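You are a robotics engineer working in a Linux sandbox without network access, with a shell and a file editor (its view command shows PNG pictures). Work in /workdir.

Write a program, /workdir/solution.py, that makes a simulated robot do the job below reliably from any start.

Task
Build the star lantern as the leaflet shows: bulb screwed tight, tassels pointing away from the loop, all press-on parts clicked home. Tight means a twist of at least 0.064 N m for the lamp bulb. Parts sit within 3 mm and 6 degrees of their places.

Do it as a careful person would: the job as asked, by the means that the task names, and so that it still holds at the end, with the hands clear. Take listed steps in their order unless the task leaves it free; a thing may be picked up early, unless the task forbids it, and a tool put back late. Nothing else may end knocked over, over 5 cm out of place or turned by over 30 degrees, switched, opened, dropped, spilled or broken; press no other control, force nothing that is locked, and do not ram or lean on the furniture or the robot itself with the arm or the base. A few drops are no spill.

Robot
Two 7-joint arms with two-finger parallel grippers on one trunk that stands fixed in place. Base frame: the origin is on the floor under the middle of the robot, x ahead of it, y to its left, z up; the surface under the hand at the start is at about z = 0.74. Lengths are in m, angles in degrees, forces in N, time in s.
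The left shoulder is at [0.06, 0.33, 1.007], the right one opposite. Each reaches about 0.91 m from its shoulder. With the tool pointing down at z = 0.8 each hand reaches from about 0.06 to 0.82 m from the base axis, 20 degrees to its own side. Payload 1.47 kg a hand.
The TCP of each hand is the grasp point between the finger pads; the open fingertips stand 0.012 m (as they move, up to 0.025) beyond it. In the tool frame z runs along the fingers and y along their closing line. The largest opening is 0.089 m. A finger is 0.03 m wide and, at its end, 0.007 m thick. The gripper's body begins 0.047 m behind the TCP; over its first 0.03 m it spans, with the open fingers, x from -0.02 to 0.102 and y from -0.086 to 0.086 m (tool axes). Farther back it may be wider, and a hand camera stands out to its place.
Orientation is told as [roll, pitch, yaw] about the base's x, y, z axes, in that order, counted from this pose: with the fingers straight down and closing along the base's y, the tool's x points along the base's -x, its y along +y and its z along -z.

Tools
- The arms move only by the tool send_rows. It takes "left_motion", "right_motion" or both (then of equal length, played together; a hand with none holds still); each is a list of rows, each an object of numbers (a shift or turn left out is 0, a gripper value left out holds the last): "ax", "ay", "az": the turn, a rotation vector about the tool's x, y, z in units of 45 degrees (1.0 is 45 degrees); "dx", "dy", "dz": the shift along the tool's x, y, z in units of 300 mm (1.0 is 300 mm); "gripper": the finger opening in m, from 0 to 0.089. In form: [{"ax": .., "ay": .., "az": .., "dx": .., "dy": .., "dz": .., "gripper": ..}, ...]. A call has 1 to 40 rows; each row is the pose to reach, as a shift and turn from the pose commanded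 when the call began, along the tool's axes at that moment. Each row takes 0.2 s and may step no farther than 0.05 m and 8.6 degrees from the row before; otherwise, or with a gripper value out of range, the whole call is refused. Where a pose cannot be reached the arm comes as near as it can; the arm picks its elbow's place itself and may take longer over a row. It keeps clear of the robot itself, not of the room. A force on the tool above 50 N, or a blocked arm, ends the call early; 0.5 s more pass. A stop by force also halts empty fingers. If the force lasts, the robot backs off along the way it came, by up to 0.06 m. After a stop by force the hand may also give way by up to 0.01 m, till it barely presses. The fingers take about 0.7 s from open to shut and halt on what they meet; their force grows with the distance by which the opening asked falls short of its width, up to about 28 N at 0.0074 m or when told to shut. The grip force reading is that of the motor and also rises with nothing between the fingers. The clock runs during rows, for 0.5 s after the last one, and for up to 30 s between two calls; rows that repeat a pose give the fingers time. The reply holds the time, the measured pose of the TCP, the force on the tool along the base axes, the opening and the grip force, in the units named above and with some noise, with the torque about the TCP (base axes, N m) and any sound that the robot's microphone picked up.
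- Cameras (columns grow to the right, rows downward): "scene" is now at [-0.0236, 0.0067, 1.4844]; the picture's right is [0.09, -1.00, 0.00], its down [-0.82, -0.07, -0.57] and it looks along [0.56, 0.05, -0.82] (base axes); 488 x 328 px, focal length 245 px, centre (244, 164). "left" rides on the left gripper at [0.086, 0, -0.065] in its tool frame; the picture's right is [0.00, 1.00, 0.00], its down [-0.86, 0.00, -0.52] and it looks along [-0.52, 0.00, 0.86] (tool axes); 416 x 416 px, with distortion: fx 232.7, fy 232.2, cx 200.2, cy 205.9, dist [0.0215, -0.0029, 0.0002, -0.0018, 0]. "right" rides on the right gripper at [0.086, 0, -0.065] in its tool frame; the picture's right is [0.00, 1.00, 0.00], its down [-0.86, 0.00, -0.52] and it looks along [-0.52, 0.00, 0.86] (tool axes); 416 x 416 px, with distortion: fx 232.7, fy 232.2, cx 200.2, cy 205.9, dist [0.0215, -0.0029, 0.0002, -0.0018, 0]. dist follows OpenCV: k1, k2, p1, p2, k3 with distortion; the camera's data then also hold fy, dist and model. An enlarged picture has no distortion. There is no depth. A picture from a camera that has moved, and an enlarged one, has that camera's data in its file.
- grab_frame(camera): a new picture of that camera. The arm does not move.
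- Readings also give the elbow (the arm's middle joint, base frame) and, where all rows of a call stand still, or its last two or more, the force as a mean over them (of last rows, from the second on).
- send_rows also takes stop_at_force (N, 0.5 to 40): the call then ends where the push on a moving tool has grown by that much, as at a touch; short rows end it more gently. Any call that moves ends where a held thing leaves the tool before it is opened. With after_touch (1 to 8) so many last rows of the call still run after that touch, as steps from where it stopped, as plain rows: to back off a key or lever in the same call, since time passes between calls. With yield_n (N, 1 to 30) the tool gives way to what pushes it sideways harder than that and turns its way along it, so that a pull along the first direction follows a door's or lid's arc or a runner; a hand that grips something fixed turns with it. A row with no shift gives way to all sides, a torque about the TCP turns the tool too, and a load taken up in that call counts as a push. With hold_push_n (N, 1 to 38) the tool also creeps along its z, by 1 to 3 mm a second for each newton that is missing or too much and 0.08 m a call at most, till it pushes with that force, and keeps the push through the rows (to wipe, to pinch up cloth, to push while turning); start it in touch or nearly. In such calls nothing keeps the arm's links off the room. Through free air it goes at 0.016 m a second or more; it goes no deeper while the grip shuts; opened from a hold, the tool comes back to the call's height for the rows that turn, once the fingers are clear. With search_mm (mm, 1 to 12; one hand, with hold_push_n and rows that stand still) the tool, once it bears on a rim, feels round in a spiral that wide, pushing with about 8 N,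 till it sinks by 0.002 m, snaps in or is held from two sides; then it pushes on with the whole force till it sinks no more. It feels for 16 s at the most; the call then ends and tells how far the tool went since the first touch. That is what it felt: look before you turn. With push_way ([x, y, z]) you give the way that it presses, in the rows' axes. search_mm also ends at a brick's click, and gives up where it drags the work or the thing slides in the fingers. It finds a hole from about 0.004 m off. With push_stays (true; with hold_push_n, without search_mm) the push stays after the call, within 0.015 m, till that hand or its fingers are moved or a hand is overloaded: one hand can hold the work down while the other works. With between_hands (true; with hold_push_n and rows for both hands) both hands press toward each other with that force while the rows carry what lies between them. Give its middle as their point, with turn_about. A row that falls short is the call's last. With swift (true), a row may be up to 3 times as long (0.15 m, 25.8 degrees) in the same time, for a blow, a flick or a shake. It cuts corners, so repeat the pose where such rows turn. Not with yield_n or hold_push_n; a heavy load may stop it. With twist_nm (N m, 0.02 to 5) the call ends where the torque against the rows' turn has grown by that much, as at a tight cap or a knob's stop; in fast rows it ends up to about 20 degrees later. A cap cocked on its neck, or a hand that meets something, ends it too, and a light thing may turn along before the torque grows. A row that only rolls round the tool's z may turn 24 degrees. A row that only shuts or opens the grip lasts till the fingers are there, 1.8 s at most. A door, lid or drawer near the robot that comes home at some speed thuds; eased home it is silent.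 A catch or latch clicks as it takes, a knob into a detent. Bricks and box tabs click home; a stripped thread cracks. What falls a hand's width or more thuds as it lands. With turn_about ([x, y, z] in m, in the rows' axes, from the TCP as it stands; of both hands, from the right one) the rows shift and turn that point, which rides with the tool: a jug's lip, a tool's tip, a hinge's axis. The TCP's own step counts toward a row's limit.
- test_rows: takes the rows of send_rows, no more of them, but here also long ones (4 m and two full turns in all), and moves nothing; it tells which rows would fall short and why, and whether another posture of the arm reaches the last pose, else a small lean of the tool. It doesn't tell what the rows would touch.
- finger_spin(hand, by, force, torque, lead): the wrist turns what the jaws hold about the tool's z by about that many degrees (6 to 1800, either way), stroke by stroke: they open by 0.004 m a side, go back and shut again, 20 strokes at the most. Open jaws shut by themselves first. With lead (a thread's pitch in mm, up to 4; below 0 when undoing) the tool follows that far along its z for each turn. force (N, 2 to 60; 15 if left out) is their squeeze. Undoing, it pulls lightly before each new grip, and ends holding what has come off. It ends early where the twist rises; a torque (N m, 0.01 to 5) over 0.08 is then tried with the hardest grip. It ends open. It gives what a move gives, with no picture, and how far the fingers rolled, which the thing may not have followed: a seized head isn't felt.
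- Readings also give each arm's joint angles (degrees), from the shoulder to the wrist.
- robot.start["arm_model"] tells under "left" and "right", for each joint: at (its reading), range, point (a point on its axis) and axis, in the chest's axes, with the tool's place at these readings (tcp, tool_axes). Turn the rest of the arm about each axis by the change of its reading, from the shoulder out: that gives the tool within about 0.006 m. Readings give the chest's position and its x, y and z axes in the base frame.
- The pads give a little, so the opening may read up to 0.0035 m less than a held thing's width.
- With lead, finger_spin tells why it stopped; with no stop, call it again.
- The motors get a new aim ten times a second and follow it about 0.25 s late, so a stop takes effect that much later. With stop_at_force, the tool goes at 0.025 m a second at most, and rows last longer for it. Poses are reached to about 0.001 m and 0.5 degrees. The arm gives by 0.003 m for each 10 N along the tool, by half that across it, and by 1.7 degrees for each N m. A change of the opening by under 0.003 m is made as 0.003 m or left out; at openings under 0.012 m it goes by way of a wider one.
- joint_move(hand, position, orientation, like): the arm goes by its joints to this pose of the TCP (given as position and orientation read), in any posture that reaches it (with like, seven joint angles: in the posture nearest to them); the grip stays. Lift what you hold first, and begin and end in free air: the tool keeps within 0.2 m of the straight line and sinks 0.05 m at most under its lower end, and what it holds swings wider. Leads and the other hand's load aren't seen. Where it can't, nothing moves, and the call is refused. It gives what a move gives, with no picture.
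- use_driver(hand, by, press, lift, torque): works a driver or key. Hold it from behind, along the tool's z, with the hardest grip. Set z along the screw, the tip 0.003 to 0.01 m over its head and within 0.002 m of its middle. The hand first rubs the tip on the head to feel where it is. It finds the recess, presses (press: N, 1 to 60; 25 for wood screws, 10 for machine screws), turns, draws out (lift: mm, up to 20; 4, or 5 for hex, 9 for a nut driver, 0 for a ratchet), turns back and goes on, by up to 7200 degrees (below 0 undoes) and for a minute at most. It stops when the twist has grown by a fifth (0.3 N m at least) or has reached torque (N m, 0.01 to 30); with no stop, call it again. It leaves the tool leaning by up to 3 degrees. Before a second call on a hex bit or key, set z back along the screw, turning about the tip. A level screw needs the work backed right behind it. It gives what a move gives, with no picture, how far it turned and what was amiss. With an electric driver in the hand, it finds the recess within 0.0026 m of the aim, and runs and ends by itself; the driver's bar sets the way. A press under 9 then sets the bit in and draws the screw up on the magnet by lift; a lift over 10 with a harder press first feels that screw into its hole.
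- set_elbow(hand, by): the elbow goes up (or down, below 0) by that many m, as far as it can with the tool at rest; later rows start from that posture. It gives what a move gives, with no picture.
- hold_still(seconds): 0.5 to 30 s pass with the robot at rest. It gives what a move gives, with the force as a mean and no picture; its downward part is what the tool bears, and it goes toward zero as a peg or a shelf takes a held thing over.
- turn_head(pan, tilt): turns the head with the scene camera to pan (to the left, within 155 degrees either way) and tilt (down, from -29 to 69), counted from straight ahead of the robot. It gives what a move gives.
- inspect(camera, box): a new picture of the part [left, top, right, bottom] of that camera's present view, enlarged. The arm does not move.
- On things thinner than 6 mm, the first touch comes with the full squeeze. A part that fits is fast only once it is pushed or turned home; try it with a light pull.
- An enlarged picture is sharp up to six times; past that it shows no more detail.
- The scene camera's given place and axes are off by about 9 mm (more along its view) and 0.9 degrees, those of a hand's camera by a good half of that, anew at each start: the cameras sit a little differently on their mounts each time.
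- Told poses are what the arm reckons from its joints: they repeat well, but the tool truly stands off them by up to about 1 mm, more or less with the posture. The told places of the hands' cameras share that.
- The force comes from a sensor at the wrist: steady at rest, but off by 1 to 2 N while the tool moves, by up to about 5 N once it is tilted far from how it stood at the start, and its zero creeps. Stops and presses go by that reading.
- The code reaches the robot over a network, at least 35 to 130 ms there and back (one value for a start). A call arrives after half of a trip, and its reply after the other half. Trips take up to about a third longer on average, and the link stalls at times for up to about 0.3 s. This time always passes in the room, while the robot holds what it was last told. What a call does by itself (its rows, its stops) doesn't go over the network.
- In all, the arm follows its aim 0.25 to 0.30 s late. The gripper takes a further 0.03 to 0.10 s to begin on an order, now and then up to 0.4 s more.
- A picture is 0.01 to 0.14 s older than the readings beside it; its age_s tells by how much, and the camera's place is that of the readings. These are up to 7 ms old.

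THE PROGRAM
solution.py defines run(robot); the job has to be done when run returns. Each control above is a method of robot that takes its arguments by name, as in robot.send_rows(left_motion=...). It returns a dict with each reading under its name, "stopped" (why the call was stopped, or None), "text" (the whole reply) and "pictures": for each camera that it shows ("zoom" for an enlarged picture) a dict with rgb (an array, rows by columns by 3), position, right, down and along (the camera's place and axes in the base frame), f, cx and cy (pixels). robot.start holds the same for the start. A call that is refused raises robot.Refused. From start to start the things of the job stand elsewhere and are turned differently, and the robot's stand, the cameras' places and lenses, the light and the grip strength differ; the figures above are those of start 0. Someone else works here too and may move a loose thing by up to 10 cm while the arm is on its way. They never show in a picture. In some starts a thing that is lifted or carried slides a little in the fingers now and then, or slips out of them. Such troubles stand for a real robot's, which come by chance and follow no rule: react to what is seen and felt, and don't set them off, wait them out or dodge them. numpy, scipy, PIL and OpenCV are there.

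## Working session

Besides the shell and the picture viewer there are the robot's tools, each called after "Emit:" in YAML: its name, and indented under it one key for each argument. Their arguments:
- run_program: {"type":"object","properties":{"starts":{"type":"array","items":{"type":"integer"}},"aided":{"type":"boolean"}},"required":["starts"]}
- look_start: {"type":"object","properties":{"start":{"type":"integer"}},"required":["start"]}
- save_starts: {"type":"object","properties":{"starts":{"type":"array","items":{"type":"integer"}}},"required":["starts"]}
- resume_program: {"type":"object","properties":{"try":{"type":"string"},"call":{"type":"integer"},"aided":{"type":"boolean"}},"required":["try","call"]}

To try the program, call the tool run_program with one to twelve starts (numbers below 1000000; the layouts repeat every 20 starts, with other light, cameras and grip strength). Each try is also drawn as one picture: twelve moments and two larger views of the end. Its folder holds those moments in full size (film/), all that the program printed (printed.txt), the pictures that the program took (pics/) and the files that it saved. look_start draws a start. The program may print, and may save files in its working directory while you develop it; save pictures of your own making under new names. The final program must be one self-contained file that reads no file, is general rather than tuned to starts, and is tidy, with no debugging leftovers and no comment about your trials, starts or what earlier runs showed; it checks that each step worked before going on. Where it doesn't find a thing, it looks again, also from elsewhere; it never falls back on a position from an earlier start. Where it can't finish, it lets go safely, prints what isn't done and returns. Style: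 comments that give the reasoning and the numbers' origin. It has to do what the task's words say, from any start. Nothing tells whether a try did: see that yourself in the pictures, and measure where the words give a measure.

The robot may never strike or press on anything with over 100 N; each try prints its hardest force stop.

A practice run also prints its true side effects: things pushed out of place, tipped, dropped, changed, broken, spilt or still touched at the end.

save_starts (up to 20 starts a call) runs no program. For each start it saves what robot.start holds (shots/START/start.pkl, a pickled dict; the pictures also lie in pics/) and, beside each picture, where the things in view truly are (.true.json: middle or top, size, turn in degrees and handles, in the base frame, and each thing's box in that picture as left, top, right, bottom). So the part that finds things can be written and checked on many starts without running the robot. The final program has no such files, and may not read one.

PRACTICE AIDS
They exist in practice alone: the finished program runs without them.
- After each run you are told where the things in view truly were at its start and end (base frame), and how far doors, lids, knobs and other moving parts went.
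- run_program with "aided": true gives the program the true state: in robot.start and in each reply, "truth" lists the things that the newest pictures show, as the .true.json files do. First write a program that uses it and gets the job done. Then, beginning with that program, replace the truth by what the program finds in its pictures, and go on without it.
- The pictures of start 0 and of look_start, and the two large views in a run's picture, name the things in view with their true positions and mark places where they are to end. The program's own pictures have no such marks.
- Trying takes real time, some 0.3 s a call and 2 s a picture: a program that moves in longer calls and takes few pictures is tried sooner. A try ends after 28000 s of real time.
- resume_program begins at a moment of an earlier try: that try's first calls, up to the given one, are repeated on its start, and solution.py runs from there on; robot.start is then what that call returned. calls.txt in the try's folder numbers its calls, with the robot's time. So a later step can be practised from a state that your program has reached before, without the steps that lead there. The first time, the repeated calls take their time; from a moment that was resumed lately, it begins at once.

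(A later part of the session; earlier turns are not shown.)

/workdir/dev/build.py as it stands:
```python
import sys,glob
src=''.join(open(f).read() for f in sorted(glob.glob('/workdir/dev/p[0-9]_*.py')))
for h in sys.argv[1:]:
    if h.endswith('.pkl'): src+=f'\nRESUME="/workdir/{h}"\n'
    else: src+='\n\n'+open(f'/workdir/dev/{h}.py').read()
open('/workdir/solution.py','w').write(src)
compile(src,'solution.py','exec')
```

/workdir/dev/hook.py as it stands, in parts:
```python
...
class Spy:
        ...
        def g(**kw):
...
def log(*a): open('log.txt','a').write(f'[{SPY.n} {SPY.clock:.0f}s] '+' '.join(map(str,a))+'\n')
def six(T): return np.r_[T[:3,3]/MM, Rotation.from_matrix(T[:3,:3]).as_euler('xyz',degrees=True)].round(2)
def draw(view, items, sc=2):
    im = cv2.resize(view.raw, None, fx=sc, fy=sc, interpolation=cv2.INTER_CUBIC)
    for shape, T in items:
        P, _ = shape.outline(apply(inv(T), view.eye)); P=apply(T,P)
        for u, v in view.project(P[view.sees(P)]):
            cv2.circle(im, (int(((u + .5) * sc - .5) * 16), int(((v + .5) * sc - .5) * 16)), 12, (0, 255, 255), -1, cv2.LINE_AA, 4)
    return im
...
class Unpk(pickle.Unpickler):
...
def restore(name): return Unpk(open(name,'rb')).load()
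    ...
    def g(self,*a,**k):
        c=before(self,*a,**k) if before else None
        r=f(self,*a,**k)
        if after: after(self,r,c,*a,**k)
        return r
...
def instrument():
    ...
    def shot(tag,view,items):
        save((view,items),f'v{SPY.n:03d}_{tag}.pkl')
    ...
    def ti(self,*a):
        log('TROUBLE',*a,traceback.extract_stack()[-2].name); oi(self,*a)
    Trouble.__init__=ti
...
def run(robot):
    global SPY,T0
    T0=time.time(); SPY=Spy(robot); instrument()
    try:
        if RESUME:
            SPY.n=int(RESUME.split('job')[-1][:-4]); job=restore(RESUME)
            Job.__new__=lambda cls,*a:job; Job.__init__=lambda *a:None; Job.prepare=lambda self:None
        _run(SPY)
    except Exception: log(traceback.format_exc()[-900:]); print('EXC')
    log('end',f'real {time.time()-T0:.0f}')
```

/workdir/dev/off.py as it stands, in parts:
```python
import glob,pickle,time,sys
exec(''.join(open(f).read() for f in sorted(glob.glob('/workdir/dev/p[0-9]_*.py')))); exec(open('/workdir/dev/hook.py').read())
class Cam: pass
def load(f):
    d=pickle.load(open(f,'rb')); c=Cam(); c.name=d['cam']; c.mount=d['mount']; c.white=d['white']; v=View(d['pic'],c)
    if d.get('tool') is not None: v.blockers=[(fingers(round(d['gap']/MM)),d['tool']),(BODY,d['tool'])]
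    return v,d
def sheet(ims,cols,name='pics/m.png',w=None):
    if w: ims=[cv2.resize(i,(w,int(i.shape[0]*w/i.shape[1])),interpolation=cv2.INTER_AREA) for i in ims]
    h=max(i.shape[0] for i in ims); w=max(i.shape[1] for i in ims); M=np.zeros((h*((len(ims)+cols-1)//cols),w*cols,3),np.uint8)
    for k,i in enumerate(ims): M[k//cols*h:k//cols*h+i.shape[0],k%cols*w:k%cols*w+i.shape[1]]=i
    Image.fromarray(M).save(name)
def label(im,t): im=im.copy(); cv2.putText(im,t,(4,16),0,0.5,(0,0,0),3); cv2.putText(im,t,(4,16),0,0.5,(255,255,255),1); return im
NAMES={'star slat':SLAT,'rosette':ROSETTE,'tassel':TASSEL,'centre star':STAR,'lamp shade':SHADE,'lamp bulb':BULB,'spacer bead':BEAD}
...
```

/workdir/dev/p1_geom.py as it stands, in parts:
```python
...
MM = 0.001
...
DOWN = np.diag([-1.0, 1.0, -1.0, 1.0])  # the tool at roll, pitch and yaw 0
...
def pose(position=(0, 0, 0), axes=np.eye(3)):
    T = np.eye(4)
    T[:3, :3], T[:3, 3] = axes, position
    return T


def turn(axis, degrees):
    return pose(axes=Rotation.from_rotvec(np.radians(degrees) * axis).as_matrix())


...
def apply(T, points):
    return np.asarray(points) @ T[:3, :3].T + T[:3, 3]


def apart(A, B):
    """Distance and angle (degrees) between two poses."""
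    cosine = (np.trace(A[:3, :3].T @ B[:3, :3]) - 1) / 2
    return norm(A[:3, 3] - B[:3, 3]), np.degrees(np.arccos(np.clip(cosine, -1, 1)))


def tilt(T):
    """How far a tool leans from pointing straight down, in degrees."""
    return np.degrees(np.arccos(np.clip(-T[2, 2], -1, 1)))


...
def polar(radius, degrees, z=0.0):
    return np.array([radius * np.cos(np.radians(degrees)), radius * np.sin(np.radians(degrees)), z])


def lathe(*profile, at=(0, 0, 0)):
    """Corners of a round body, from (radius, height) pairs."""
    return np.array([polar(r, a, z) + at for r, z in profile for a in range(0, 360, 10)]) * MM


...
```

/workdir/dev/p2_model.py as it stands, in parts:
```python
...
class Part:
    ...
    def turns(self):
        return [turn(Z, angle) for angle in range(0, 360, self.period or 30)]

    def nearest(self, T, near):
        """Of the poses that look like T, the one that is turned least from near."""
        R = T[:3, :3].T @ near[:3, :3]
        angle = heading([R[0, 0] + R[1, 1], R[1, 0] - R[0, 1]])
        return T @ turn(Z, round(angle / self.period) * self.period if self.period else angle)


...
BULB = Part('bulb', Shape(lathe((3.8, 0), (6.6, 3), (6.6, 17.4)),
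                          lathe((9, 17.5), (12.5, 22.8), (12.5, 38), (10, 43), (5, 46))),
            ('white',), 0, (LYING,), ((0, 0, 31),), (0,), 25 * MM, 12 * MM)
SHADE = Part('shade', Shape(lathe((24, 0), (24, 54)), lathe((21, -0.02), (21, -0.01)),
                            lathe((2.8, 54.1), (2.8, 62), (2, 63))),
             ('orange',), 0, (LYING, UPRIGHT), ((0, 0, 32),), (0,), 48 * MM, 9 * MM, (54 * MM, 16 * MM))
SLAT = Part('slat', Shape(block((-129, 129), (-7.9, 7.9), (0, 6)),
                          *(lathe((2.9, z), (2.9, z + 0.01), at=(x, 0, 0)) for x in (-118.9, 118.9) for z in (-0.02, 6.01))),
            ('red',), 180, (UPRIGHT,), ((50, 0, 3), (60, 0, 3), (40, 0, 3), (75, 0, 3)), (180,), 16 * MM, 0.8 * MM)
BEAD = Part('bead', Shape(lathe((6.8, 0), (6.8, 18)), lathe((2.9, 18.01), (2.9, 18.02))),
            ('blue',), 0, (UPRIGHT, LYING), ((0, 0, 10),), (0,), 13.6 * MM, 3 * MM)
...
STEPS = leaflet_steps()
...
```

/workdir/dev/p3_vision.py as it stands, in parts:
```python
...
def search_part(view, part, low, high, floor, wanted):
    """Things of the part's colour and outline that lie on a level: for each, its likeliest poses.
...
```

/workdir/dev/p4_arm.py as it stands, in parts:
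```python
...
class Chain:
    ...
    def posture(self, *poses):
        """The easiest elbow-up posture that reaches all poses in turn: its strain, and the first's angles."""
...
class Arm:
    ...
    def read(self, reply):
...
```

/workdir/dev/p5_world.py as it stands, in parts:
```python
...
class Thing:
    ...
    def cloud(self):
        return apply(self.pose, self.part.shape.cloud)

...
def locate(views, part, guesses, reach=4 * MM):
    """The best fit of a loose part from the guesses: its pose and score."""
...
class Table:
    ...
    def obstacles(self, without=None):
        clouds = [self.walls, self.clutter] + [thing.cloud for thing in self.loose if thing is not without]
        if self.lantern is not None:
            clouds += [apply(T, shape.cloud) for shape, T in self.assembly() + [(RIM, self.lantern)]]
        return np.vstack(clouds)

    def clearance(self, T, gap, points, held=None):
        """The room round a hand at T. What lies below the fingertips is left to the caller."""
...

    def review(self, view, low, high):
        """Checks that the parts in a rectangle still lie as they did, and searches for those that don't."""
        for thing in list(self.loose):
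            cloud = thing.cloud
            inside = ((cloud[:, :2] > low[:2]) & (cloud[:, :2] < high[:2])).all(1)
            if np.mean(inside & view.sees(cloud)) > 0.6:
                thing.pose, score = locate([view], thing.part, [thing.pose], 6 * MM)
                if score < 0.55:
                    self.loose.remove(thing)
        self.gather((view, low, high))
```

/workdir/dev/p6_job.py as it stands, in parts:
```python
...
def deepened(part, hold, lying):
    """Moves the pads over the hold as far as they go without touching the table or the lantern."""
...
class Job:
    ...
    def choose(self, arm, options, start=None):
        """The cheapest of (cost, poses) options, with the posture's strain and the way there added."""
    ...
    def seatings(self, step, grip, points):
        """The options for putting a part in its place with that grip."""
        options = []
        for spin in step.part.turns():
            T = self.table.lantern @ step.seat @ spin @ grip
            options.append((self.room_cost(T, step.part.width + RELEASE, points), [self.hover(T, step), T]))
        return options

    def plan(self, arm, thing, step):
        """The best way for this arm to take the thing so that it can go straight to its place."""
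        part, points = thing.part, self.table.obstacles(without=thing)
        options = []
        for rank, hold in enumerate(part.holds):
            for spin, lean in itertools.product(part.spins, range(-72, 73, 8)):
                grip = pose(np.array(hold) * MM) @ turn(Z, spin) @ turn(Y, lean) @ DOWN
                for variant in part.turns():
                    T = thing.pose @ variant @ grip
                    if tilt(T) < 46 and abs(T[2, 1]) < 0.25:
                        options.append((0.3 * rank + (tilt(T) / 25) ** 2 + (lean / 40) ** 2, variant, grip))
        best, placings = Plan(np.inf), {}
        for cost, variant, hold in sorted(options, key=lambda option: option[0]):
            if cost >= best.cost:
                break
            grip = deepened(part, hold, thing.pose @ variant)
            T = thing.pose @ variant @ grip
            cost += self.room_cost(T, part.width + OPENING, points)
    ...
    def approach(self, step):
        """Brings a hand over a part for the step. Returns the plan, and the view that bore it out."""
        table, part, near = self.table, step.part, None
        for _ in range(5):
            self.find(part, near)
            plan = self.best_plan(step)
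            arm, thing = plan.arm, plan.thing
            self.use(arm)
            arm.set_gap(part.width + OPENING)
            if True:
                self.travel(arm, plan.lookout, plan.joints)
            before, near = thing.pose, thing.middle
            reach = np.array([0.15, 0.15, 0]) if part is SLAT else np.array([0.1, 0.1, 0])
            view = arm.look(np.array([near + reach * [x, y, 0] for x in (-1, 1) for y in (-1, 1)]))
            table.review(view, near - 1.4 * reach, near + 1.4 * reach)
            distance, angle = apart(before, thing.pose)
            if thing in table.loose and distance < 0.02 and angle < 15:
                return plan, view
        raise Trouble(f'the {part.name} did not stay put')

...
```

View /workdir/pics/m.png

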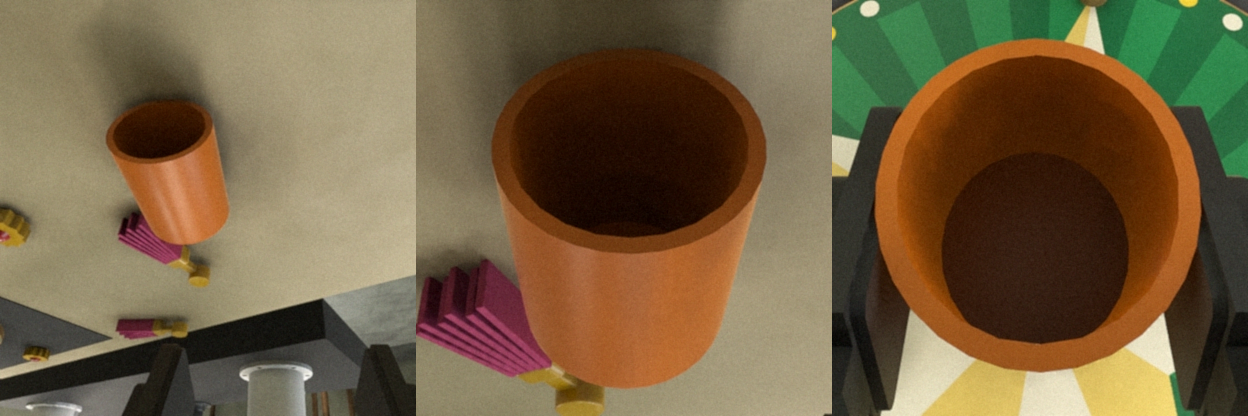

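```bash
cd /workdir && cat > dev/t2.py <<'EOF'
exec(open('dev/off.py').read())
ims=[]
for s in range(10):
  for f in sorted(glob.glob(f'runs/022_start{s}/P*.pkl')):
    v,d=load(f); th=d['th']; part=NAMES[th['name']]; c=np.array(th['centre'])
    if part not in (SHADE,BULB): continue
    G=search_part(v,part,c-0.07,c+0.07,0.741,lambda g:np.ones(g.shape[:2],bool))
    T,sc=max((locate([v],part,g) for g in G),key=lambda r:r[1])
    m=pose([0,0,0.027 if part is SHADE else 0.031]); U=T@m@turn(X,180)@inv(m)
    U,s2=locate([v],part,[U]); print(s,part.name,round(sc,2),round(s2,2))
    if part is SHADE: ims.append(label(draw(v,[(part.shape,T)],1),f'{s} {sc:.2f} {s2:.2f}'))
sheet(ims,5,w=300)
EOF
python dev/t2.py
```

```text
0 bulb 0.92 0.52
0 shade 0.79 0.67
1 bulb 0.76 0.62
1 shade 0.82 0.69
2 bulb 0.94 0.56
2 shade 0.8 0.69
3 bulb 0.85 0.48
3 shade 0.65 0.53
4 bulb 0.91 0.58
4 shade 0.78 0.65
5 bulb 0.9 0.46
5 shade 0.82 0.8
6 bulb 0.85 0.52
6 shade 0.69 0.58
7 bulb 0.82 0.54
8 shade 0.83 0.72
9 bulb 0.87 0.51
9 shade 0.74 0.74
```

View /workdir/pics/m.png

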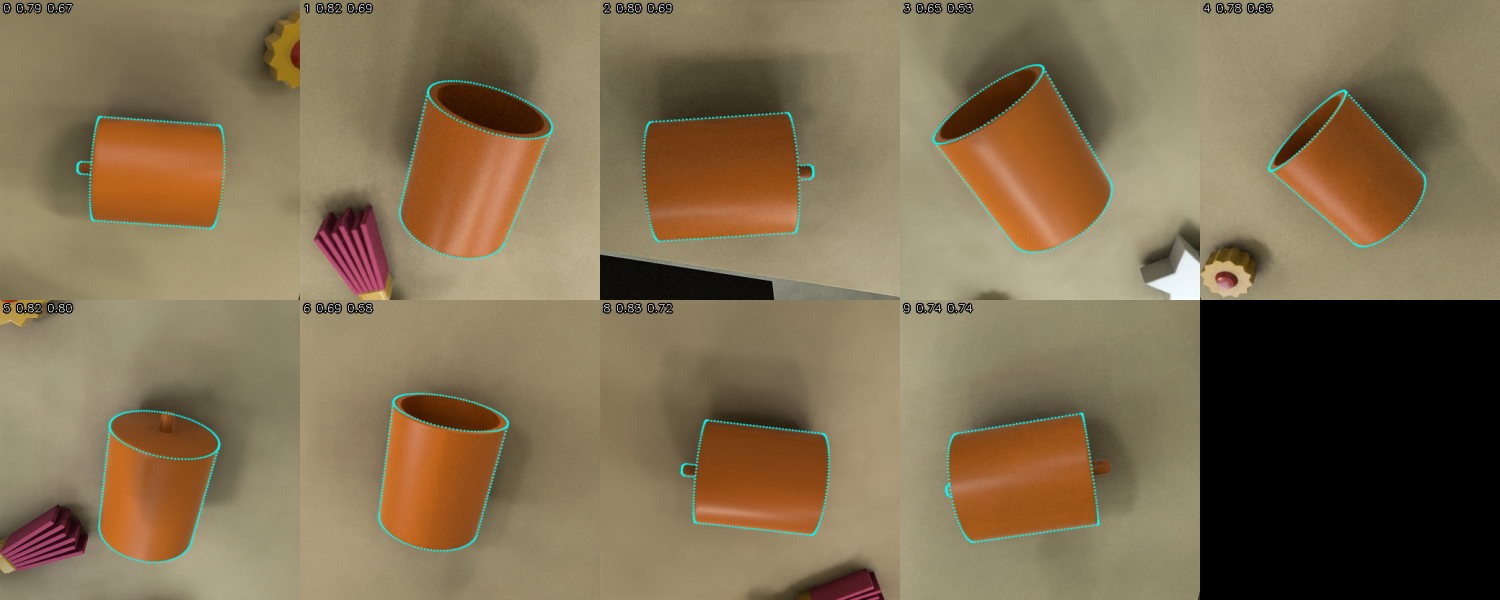

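```bash
cd /workdir && python - <<'EOF'
s=open('dev/p2_model.py').read()
s=s.replace("lathe((21, -0.02), (21, -0.01))","ring(21, -0.1)").replace("lathe((2.9, z), (2.9, z + 0.01), at=(x, 0, 0)) for x in (-118.9, 118.9) for z in (-0.02, 6.01)","ring(2.9, z, x) for x in (-118.9, 118.9) for z in (-0.1, 6.1)")
s=s.replace("lathe((2.9, 18.01), (2.9, 18.02))","ring(2.9, -0.1), ring(2.9, 18.1)")
open('dev/p2_model.py','w').write(s)
s=open('dev/p1_geom.py').read()
s=s.replace('''    return np.array([polar(r, a, z) + at for r, z in profile for a in range(0, 360, 10)]) * MM
''','''    step = 10 if max(profile)[0] > 6 else 20
    return np.array([polar(r, a, z) + at for r, z in profile for a in range(0, 360, step)]) * MM


def ring(radius, z, x=0):
    """The rim of a hole, as a thin disc just off the face."""
    return lathe((radius, z - 0.005), (radius, z + 0.005), at=(x, 0, 0))
''')
open('dev/p1_geom.py','w').write(s)
s=open('dev/p5_world.py').read()
s=s.replace('''    def review(self, view, low, high):''','''    def identify(self, view, thing):
        """Searches for a known part anew: from afar, one end of it may have been taken for the other."""
        part, reach = thing.part, norm(np.ptp(thing.cloud, axis=0)) / 2 + 5 * MM
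        self.loose.remove(thing)
        found = search_part(view, part, thing.middle - reach, thing.middle + reach, thing.cloud[:, 2].min(),
                            functools.partial(self.unexplained, view))
        self.loose.append(thing)
        guesses = [T for guesses in found for T in guesses if norm(apply(T, part.shape.middle) - thing.middle) < 0.025]
        thing.pose = part.nearest(locate([view], part, [thing.pose] + guesses)[0], thing.pose)

    def review(self, view, low, high):''')
open('dev/p5_world.py','w').write(s)
s=open('dev/p6_job.py').read()
s=s.replace('''            distance, angle = apart(before, thing.pose)
''','''            if thing in table.loose and part is not SLAT:
                table.identify(view, thing)
            distance, angle = apart(before, thing.pose)
''')
open('dev/p6_job.py','w').write(s)
s=open('dev/hook.py').read()
s=s.replace("""        log('TROUBLE',*a,traceback.extract_stack()[-2].name); oi(self,*a)""","""        log('TROUBLE',*a,traceback.extract_stack()[-2].name,*(f'{x[3][1]:.2f}' for x in LAST[-3:])); oi(self,*a)
        if LAST: shot('trouble',LAST[-1][0][-1],[(LAST[-1][1],LAST[-1][3][0])])""").replace("traceback.format_exc()[-900:]","traceback.format_exc()[-400:]")
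open('dev/hook.py','w').write(s)
EOF
python dev/t2.py | grep shade | tr '\n' ';'; python dev/build.py hook runs/023_start1/job065.pkl; sed -n 65p runs/023_start1/calls.txt
```

```text
0 shade 0.78 0.7;1 shade 0.85 0.74;2 shade 0.79 0.72;3 shade 0.87 0.57;4 shade 0.87 0.69;5 shade 0.81 0.51;6 shade 0.92 0.65;8 shade 0.82 0.78;9 shade 0.76 0.72;65 162.7 s inspect
```

Emit:
resume_program:
  try: "runs/023_start1"
  call: 65

```text
start 1: the program ran to its end; ended at 167 s after 3 calls; force stops 0; side effects: none; picture: runs/024_start1/film.png
truly, at the start (base frame, m): lantern back middle [0.529, -0.05, 0.766], turned -90.0 degrees; star slat middle [0.451, 0.169, 0.757], turned -9.0 degrees; star slat middle [0.483, 0.221, 0.757], turned 0.0 degrees; star slat middle [0.487, 0.265, 0.757], turned 0.0 degrees; star slat middle [0.479, 0.309, 0.757], turned 0.0 degrees; star slat middle [0.525, 0.374, 0.755], turned -9.0 degrees; spacer bead middle [0.617, -0.377, 0.749], turned 21.0 degrees; rosette middle [0.332, -0.092, 0.75], turned -45.0 degrees; rosette middle [0.496, -0.351, 0.748], turned -74.0 degrees; rosette middle [0.754, -0.41, 0.748], turned -163.0 degrees; rosette middle [0.685, -0.373, 0.748], turned 86.0 degrees; rosette middle [0.63, -0.464, 0.748], turned 83.0 degrees; lamp bulb middle [0.519, -0.264, 0.752], turned -97.0 degrees; lamp shade middle [0.473, -0.498, 0.764], turned 152.0 degrees; centre star middle [0.629, -0.263, 0.747], turned -79.0 degrees; tassel middle [0.313, -0.306, 0.749], turned 160.0 degrees
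truly, at the end (base frame, m): lantern back middle [0.529, -0.05, 0.766], turned -91.0 degrees; star slat middle [0.451, 0.169, 0.757], turned -9.0 degrees; star slat middle [0.483, 0.221, 0.757], turned 0.0 degrees; star slat middle [0.487, 0.265, 0.757], turned 0.0 degrees; star slat middle [0.479, 0.309, 0.757], turned 0.0 degrees; star slat middle [0.525, 0.374, 0.755], turned -9.0 degrees; spacer bead middle [0.617, -0.377, 0.749], turned 21.0 degrees; rosette middle [0.332, -0.092, 0.75], turned -45.0 degrees; rosette middle [0.496, -0.351, 0.748], turned -74.0 degrees; rosette middle [0.754, -0.41, 0.748], turned -163.0 degrees; rosette middle [0.685, -0.373, 0.748], turned 86.0 degrees; rosette middle [0.63, -0.464, 0.748], turned 83.0 degrees; lamp bulb middle [0.518, -0.049, 0.774], turned -81.0 degrees; lamp shade middle [0.473, -0.498, 0.764], turned 152.0 degrees; centre star middle [0.629, -0.263, 0.747], turned -79.0 degrees; tassel middle [0.313, -0.306, 0.749], turned 160.0 degrees
EXC
```

```bash
cd /workdir && cat runs/024_start1/log.txt | cut -c1-260
```

```text
[65 0s] ===== shade real 0
[65 0s] plan shade right cost 4.7 at [ 453.8  -486.69  765.12  179.86   89.1   150.22] grip [ -9.77   0.    36.77   0.    64.   180.  ] tilt 27 cpu 0.2
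[68 167s] TROUBLE no way to take a shade best_plan 0.79 0.79 0.88
[68 167s] ep)
  File "solution.py", line 1195, in take
    plan, wide = self.approach(step)
                 ~~~~~~~~~~~~~^^^^^^
  File "solution.py", line 1177, in approach
    plan = self.best_plan(step)
  File "solution.py", line 1417, in g
    r=f(self,*a,**k)
  File "solution.py", line 1167, in best_plan
    raise Trouble(f'no way to take a {step.part.name}')
<run_path>.Trouble: no way to take a shade

[68 167s] end real 3
```

```bash
cd /workdir && cat > dev/t2.py <<'EOF'
exec(open('dev/off.py').read())
job=restore('runs/023_start1/job065.pkl'); view,items=restore('runs/024_start1/v068_trouble.pkl')
th=[t for t in job.table.loose if t.part is SHADE][0]; th.pose=items[0][1]; print(six(th.pose))
step=STEPS[1]; arm=job.right; part=SHADE; points=job.table.obstacles(without=th)
for lean in range(-72,73,8):
  hold=pose(np.array(part.holds[0])*MM)@turn(Y,lean)@DOWN
  for k,variant in enumerate(part.turns()):
    T=th.pose@variant@hold
    if tilt(T)<46:
      g=deepened(part,hold,th.pose@variant); T=th.pose@variant@g
      print(lean,k,round(tilt(T)),round(T[2,1],2),round(job.table.clearance(T,0.06,points)/MM,1),arm.chain.posture(T)[0],job.choose(arm,job.seatings(step,g,points))[0])
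EOF
python dev/t2.py
```

```text
[ 503.05 -511.91  762.69  -14.21   89.68  137.67]
-72 0 18 -0.0 25.5 1.740962811894052 inf
-72 1 34 0.5 21.4 0.33422047435049007 inf
-72 11 34 -0.5 31.4 1.0 inf
-64 0 26 -0.0 24.1 3.7167130180559886 inf
-64 1 39 0.5 16.4 0.7623022935522844 inf
-64 11 39 -0.5 27.3 1.4594383377764006 inf
-56 0 34 -0.0 21.9 2.1734461733652535 inf
-56 1 44 0.5 13.4 0.842085426568917 inf
-56 11 44 -0.5 23.6 1.4078111050751885 inf
-48 0 42 -0.0 17.3 1.542689656611603 0.7818413631847435
48 6 42 0.0 -6.9 1.772726823258803 0.36814022491782106
56 5 44 0.5 20.3 1.4078534387053705 0.41969958910355865
56 6 34 0.0 7.2 2.1725822877845373 0.40702753819305393
56 7 44 -0.5 8.7 0.8424762801682689 0.41969958910355865
64 5 39 0.5 27.3 1.460457685909711 0.43009300748135976
64 6 26 0.0 19.1 3.7164040088368964 0.43021818897093816
64 7 39 -0.5 16.4 0.7630176809002465 0.43010923894516645
72 5 34 0.5 31.4 1.0 inf
72 6 18 0.0 25.5 1.7425831224774226 inf
72 7 34 -0.5 21.4 0.33513307832190753 inf
```

```bash
cd /workdir && python - <<'EOF'
s=open('dev/p5_world.py').read()
s=s.replace('''        thing.pose = part.nearest(locate([view], part, [thing.pose] + guesses)[0], thing.pose)
''','''        T = locate([view], part, [thing.pose] + guesses)[0]
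        thing.pose = part.nearest(T, thing.pose) if T[:3, 2] @ thing.pose[:3, 2] > 0.9 else T
''')
open('dev/p5_world.py','w').write(s)
EOF
python dev/build.py hook runs/023_start1/job065.pkl
```

```text
(no output)
```

Emit:
resume_program:
  try: "runs/023_start1"
  call: 65

```text
start 1: the program ran to its end; ended at 167 s after 3 calls; force stops 0; side effects: none; picture: runs/025_start1/film.png
truly, at the start (base frame, m): lantern back middle [0.529, -0.05, 0.766], turned -90.0 degrees; star slat middle [0.451, 0.169, 0.757], turned -9.0 degrees; star slat middle [0.483, 0.221, 0.757], turned 0.0 degrees; star slat middle [0.487, 0.265, 0.757], turned 0.0 degrees; star slat middle [0.479, 0.309, 0.757], turned 0.0 degrees; star slat middle [0.525, 0.374, 0.755], turned -9.0 degrees; spacer bead middle [0.617, -0.377, 0.749], turned 21.0 degrees; rosette middle [0.332, -0.092, 0.75], turned -45.0 degrees; rosette middle [0.496, -0.351, 0.748], turned -74.0 degrees; rosette middle [0.754, -0.41, 0.748], turned -163.0 degrees; rosette middle [0.685, -0.373, 0.748], turned 86.0 degrees; rosette middle [0.63, -0.464, 0.748], turned 83.0 degrees; lamp bulb middle [0.519, -0.264, 0.752], turned -97.0 degrees; lamp shade middle [0.473, -0.498, 0.764], turned 152.0 degrees; centre star middle [0.629, -0.263, 0.747], turned -79.0 degrees; tassel middle [0.313, -0.306, 0.749], turned 160.0 degrees
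truly, at the end (base frame, m): lantern back middle [0.529, -0.05, 0.766], turned -91.0 degrees; star slat middle [0.451, 0.169, 0.757], turned -9.0 degrees; star slat middle [0.483, 0.221, 0.757], turned 0.0 degrees; star slat middle [0.487, 0.265, 0.757], turned 0.0 degrees; star slat middle [0.479, 0.309, 0.757], turned 0.0 degrees; star slat middle [0.525, 0.374, 0.755], turned -9.0 degrees; rosette middle [0.332, -0.092, 0.75], turned -45.0 degrees; rosette middle [0.496, -0.351, 0.748], turned -74.0 degrees; rosette middle [0.685, -0.373, 0.748], turned 86.0 degrees; rosette middle [0.63, -0.464, 0.748], turned 83.0 degrees; lamp bulb middle [0.518, -0.049, 0.774], turned -81.0 degrees; lamp shade middle [0.473, -0.498, 0.764], turned 152.0 degrees; centre star middle [0.629, -0.263, 0.747], turned -79.0 degrees; tassel middle [0.313, -0.306, 0.749], turned 160.0 degrees; tassel middle [0.414, -0.432, 0.749], turned 92.0 degrees
EXC
```

```bash
cd /workdir && head -3 runs/025_start1/log.txt | cut -c1-260; cat > dev/t2.py <<'EOF'
exec(open('dev/off.py').read())
job=restore('runs/023_start1/job065.pkl'); view,items=restore('runs/025_start1/v068_trouble.pkl')
th=[t for t in job.table.loose if t.part is SHADE][0]; near=th.middle
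job.table.review(view,near-0.14,near+0.14); print(six(th.pose)); job.table.identify(view,th); print(six(th.pose), th.pose[:3,:3])
print(job.plan(job.right,th,STEPS[1]).cost)
arm=job.right; points=job.table.obstacles(without=th)
for lean in (56,64):
  hold=pose(np.array(SHADE.holds[0])*MM)@turn(Y,lean)@DOWN
  for k,variant in enumerate(SHADE.turns()):
    T=th.pose@variant@hold
    if tilt(T)<46:
      T=th.pose@variant@deepened(SHADE,hold,th.pose@variant); aside = T[:3, 1] * np.sign(T[:3, 1] @ (arm.shoulder - T[:3, 3])); lookout = pose(0.11 * Z + 0.05 * aside) @ T
      print(lean,k,T[2,1].round(2),job.table.clearance(T,.06,points),job.table.clearance(lookout,.089,points),arm.chain.posture(T),arm.chain.posture(lookout),arm.chain.posture(lookout,T)[0])
EOF
python dev/t2.py
```

```text
[65 0s] ===== shade real 0
[65 0s] plan shade right cost 4.7 at [ 453.8  -486.69  765.12  179.86   89.1   150.22] grip [ -9.77   0.    36.77   0.    64.   180.  ] tilt 27 cpu 0.3
[68 166s] TROUBLE no way to take a shade best_plan 0.78 0.78 0.87
[ 455.44 -486.44  763.77  151.65   89.78  123.55]
[ 502.97 -511.66  763.29  -36.08   89.66  115.89] [[-0.   -0.47 -0.88]
 [ 0.01 -0.88  0.47]
 [-1.   -0.    0.  ]]
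inf
56 5 0.5 0.020754641298928133 0.15590743451481182 (np.float64(1.3944729959195508), array([-29.18,  10.57,   0.  , 145.18, 115.46,  28.29,  78.64])) (np.float64(1.7546777215927465), array([-73.06, -21.81,  50.  , 150.13,  90.79,  35.26, 122.12])) 2.2676210574315627
56 6 0.0 0.009476554532128898 0.12829595505570446 (np.float64(2.2050967716359517), array([-79.7 ,  59.25,  75.  , 147.24,  57.39, -62.39, 109.95])) (np.float64(3.7115596047864283), array([-94.18, -28.08,  75.  , 150.92,  86.  ,  18.72, 115.54])) inf
56 7 -0.5 0.009935731726586086 0.1557800819864934 (np.float64(0.8579624241862888), array([-10.65,  12.3 ,   0.  , 143.03, -96.98,  34.29, -82.71])) (np.float64(0.9370456779704657), array([   8.58,  -14.37,  -25.  ,  148.68,  -76.82,   37.6 , -116.77])) 0.9656898823344184
64 5 0.5 0.02778046138350133 0.162933254599385 (np.float64(1.4523345858911436), array([-29.29,  11.15,   0.  , 143.41,  96.07,  27.64,  96.26])) (np.float64(1.1611297194100136), array([-76.35, -19.19,  50.  , 146.67,  76.05,  40.72, 131.67])) 1.452340620695856
64 6 0.0 0.021172500584594793 0.1448635350284434 (np.float64(3.7150494836992944), array([ 37.22,  46.84, -75.  , 140.59, -77.62, -42.11, -85.59])) (np.float64(2.1806615278944816), array([-98.71, -31.24,  75.  , 148.16,  67.39,  28.57, 131.23])) inf
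64 7 -0.5 0.01772226872409548 0.16295151783805317 (np.float64(0.7797473168191055), array([-10.81,  13.12,   0.  , 140.55, -80.43,  34.26, -97.47])) (np.float64(0.16382595383371001), array([ -15.69,  -10.65,    0.  ,  145.17,  -58.29,   38.48, -129.64])) 0.7785731381649658
```

```bash
cd /workdir && sed -i 's/if tilt(T) < 46 and abs(T\[2, 1\]) < 0.25:/if tilt(T) < 46 and abs(T[2, 1]) < 0.55:/' dev/p6_job.py && sed -i 's/range(0, 360, self.period or 30)/range(0, 360, self.period or 15)/' dev/p2_model.py && python dev/build.py hook runs/023_start1/job065.pkl
```

```text
(no output)
```

Emit:
resume_program:
  try: "runs/023_start1"
  call: 65

```text
start 1: the program ran to its end; ended at 412 s after 160 calls; force stops 0; side effects: star rosette is still touched; picture: runs/026_start1/film.png
truly, at the start (base frame, m): lantern back middle [0.529, -0.05, 0.766], turned -90.0 degrees; star slat middle [0.451, 0.169, 0.757], turned -9.0 degrees; star slat middle [0.483, 0.221, 0.757], turned 0.0 degrees; star slat middle [0.487, 0.265, 0.757], turned 0.0 degrees; star slat middle [0.479, 0.309, 0.757], turned 0.0 degrees; star slat middle [0.525, 0.374, 0.755], turned -9.0 degrees; spacer bead middle [0.617, -0.377, 0.749], turned 21.0 degrees; rosette middle [0.332, -0.092, 0.75], turned -45.0 degrees; rosette middle [0.496, -0.351, 0.748], turned -74.0 degrees; rosette middle [0.754, -0.41, 0.748], turned -163.0 degrees; rosette middle [0.685, -0.373, 0.748], turned 86.0 degrees; rosette middle [0.63, -0.464, 0.748], turned 83.0 degrees; lamp bulb middle [0.519, -0.264, 0.752], turned -97.0 degrees; lamp shade middle [0.473, -0.498, 0.764], turned 152.0 degrees; centre star middle [0.629, -0.263, 0.747], turned -79.0 degrees; tassel middle [0.313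, -0.306, 0.749], turned 160.0 degrees
truly, at the end (base frame, m): lantern back middle [0.529, -0.049, 0.766], turned -91.0 degrees; star slat middle [0.531, -0.012, 0.753], turned -19.0 degrees; star slat middle [0.487, -0.072, 0.759], turned -55.0 degrees; star slat middle [0.557, -0.049, 0.765], turned -91.0 degrees; star slat middle [0.488, -0.026, 0.771], turned 53.0 degrees; star slat middle [0.53, -0.086, 0.777], turned -163.0 degrees; spacer bead middle [0.643, -0.051, 0.765], turned -24.0 degrees; rosette middle [0.643, -0.049, 0.842], turned -151.0 degrees; rosette middle [0.496, -0.351, 0.748], turned -74.0 degrees; rosette middle [0.685, -0.373, 0.748], turned 86.0 degrees; rosette middle [0.63, -0.464, 0.748], turned 83.0 degrees; lamp bulb middle [0.518, -0.049, 0.774], turned -81.0 degrees; lamp shade middle [0.518, -0.049, 0.782], turned -126.0 degrees; centre star middle [0.629, -0.263, 0.747], turned -79.0 degrees; tassel middle [0.313, -0.306, 0.749], turned 160.0 degrees; tassel middle [0.413, -0.431, 0.749], turned 91.0 degrees
EXC
```

```bash
cd /workdir && cat runs/026_start1/log.txt | cut -c1-200 | head -90; cat > dev/show.py <<'EOF'
# python dev/show.py cols width files... : overlays of saved views
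exec(open('/workdir/dev/off.py').read())
ims=[]
for f in sys.argv[3:]:
    v,items=restore(f); ims.append(label(draw(v,items,2),f.split('/')[-1]))
sheet(ims,int(sys.argv[1]),w=int(sys.argv[2]))
EOF
python dev/show.py 3 520 $(ls runs/026_start1/v*held.pkl | sed -n '1p;2p;7p') $(ls runs/026_start1/v*check.pkl | sed -n '3p;$p') runs/026_start1/v*trouble.pkl
```

```text
[65 0s] ===== shade real 0
[65 0s] plan shade right cost 4.7 at [ 453.8  -486.69  765.12  179.86   89.1   150.22] grip [ -9.77   0.    36.77   0.    64.   180.  ] tilt 27 cpu 0.6
[68 167s] plan shade right cost 7.1 at [ 502.88 -511.87  763.22  -21.6    89.68  130.29] grip [ -17.61  -10.17   36.36    0.     64.   -150.  ] tilt 39 cpu 1.2
[74 184s]   lower True short by [0.5  0.27 0.02] F [ 0.3 -0.7 -0.3]
[79 192s] held 0.41 change [ 0.09 -0.82  0.13 -1.26 -0.12  0.45] gap 0.046
[80 192s] lantern 0.94 change [ 0.28 -0.55  0.21 -0.06 -0.   -0.06]
[82 196s]   lower False short by [-0.07 -0.04  3.4 ] F [0.1 0.7 1.4]
[87 201s]   bear 16 went [ 0.5  0.3 -0.2] F [-0.7  0.3  4.7]
[90 204s] lantern 0.94 change [ 0.49 -0.28  0.12 -0.07  0.    0.03]
[90 204s] check shade 0.84 [ 0.13 -0.08 -0.07 -0.12 -0.41  0.1 ]
[96 213s]   lower False short by [0.63 0.26 5.1 ] F [0.4 0.1 0.3]
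[102 220s]     heard: snap
[103 222s]   bear 44 went [-0.4 -0.1 -1.3] F [-0.4 -0.3  2.1]
[105 224s] lantern 0.93 change [-0.36  1.49 -0.2   0.09  0.04  0.09]
[105 224s] check shade 0.83 [ 0.16 -0.14 -0.47 -0.37 -0.29 -0.52]
[105 224s] ===== slat 1 real 52
[105 224s] plan slat 1 left cost 1.5 at [454.05 172.2  751.22 -16.21   0.19 171.23] grip [-50.     0.    27.59   0.     0.    -0.  ] tilt 16 cpu 0.2
[110 233s] plan slat 1 left cost 0.8 at [450.21 169.02 750.27   3.52  -0.31 171.42] grip [-50.     0.    25.91   0.     0.    -0.  ] tilt 4 cpu 0.2
[116 241s]   lower True short by [ 0.11 -0.44  0.08] F [-0.3 -0.1 -0.3]
[120 246s] held 0.87 change [ 0.11 -0.25  0.39 -0.01  0.11 -0.05] gap 0.0161
[120 246s] lantern 0.94 change [-1.48 -0.51  0.13  0.02 -0.01  0.07]
[122 254s]   lower False short by [0.29 0.72 2.07] F [-0.1 -0.1  0.3]
[125 257s] lantern 0.96 change [ 0.03 -0.12 -0.09 -0.02 -0.01  0.02]
[125 257s] check slat 1 0.87 [-0.04 -0.28  0.75  0.34  0.46  0.2 ]
[125 257s] ===== slat 2 real 79
[125 257s] plan slat 2 left cost 4.6 at [ 483.13  222.61  750.9    -9.26   -0.1  -179.94] grip [-46.36   0.    28.9   -0.     8.    -0.  ] tilt 12 cpu 0.7
[128 262s] plan slat 2 left cost 5.2 at [ 482.97  218.86  747.27   11.19    1.08 -179.78] grip [-43.48   0.    27.74   0.    -8.    -0.  ] tilt 13 cpu 0.5
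[134 270s]   lower True short by [ 0.11 -0.91  0.08] F [0.1 0.  0.1]
[138 274s] held 0.87 change [ 0.43  0.43 -0.67 -0.05 -0.26 -0.17] gap 0.0161
[138 274s] lantern 0.97 change [0.08 0.42 0.48 0.03 0.03 0.03]
[140 280s]   lower True short by [ 0.02 -0.65  1.55] F [-0.7  0.3  2. ]
[143 282s] lantern 0.96 change [ 0.32 -0.27  0.15 -0.01 -0.04 -0.02]
[143 282s] check slat 2 0.85 [ 0.07  0.01  0.06  0.03 -0.3  -0.38]
[143 282s] ===== slat 3 real 100
[143 282s] plan slat 3 left cost 4.6 at [486.42 264.9  752.04  -2.23   0.81  -0.05] grip [ 46.52   0.    27.74   0.     8.   180.  ] tilt 8 cpu 0.9
[150 293s]   lower True short by [-0.06  0.96 -0.64] F [-0.3 -0.1  0. ]
[154 297s] held 0.92 change [ 0.52  1.09 -0.81 -0.02 -0.93 -0.1 ] gap 0.0161
[154 297s] lantern 0.92 change [-0.27 -0.15 -0.32 -0.02  0.01 -0.05]
[156 303s]   lower True short by [ 0.45 -0.14  1.53] F [-0.6  0.2  2.6]
[159 305s] lantern 0.93 change [-0.09 -0.1  -0.05 -0.01 -0.01  0.05]
[159 305s] check slat 3 0.91 [ 0.01 -0.24  1.43  0.27  0.57 -0.02]
[159 305s] ===== slat 4 real 122
[159 305s] plan slat 4 left cost 0.7 at [478.29 309.42 753.25   0.82   0.27  -0.02] grip [ 50.     0.    25.75   0.     0.   180.  ] tilt 1 cpu 0.2
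[166 315s]   lower True short by [0.11 0.28 0.28] F [-0.2 -0.1 -0.1]
[170 320s] held 0.92 change [-0.24  0.26  0.6  -0.02 -0.08  0.27] gap 0.0161
[170 320s] lantern 0.93 change [-0.15  0.15  0.24  0.02  0.02 -0.  ]
[172 326s]   lower False short by [ 0.21 -0.06  2.35] F [0.  0.1 0.9]
[175 328s] lantern 0.96 change [ 0.17 -0.14 -0.15 -0.02 -0.03  0.  ]
[175 328s] check slat 4 0.93 [-0.02  0.09  0.89 -0.11  0.2   0.12]
[175 328s] ===== bead real 142
[175 328s] plan bead right cost 1.2 at [ 617.36 -376.36  739.26   -0.2    -0.27    0.83] grip [  0.72  -2.7   29.9    0.     8.   -75.  ] tilt 8 cpu 1.1
[184 346s]   lower True short by [ 0.01  0.05 -0.51] F [ 0.1 -0.1 -0.1]
[188 351s] held 0.53 change [ 0.68  1.18  0.1   0.19  0.11 -0.02] gap 0.014
[189 351s] lantern 0.84 change [ 1.54  0.54 -0.39  0.07 -0.02 -0.16]
[191 358s]   lower False short by [-0.01  0.13  2.57] F [-0.2 -0.1  0.5]
[194 361s] lantern 0.88 change [-0.05 -0.02  0.05  0.01  0.01 -0.03]
[194 361s] check bead 0.76 [ 0.02  0.02  0.55  0.07 -0.07 -0.23]
[194 361s] ===== slat 5 real 172
[194 361s] plan slat 5 left cost 0.9 at [524.57 374.52 752.7    1.43   3.58 171.46] grip [-53.48   0.    27.74   0.    -8.    -0.  ] tilt 5 cpu 0.3
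[203 377s]   lower True short by [-0.43  0.37 -0.02] F [-0.3 -0.3  0.3]
[207 382s] held 0.86 change [ 0.4  -0.42 -0.29  0.03 -0.01  0.18] gap 0.0161
[207 382s] lantern 0.95 change [-1.31 -0.54  0.41 -0.05 -0.06  0.25]
[209 387s]   lower False short by [ 0.03 -0.18  2.53] F [-0.4 -0.1  1.1]
[212 390s] lantern 0.97 change [-0.26  0.11  0.25 -0.04  0.03 -0.05]
[212 390s] check slat 5 0.92 [-0.02 -0.12  1.5   0.14  0.6  -0.03]
[212 390s] ===== rosette 1 real 198
[212 390s] plan rosette 1 right cost 1.3 at [334.43 -91.99 741.19  -0.32  -0.58  15.54] grip [  3.06  -0.82  28.57   0.    -8.   165.  ] tilt 7 cpu 1.0
[221 406s]   lower True short by [ 0.29  0.05 -0.1 ] F [ 0.  -0.2 -0.2]
[225 412s] TROUBLE the rosette is not seen in the fingers measure_held 0.87 0.45 0.23
[225 412s] t(arm, step)
  File "solution.py", line 1256, in insert
    T = self.take_aim(arm, step)
  File "solution.py", line 1246, in take_aim
    view = self.measure_held(arm)
  File "solution.py", line 1418, in g
    r=f(self,*a,**k)
  File "solution.py", line 1240, in measure_held
    raise Trouble(f'the {part.name} is not seen in the fingers')
<run_path>.Trouble: the rosette is not seen in the fingers

[225 412s] end real 216
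```

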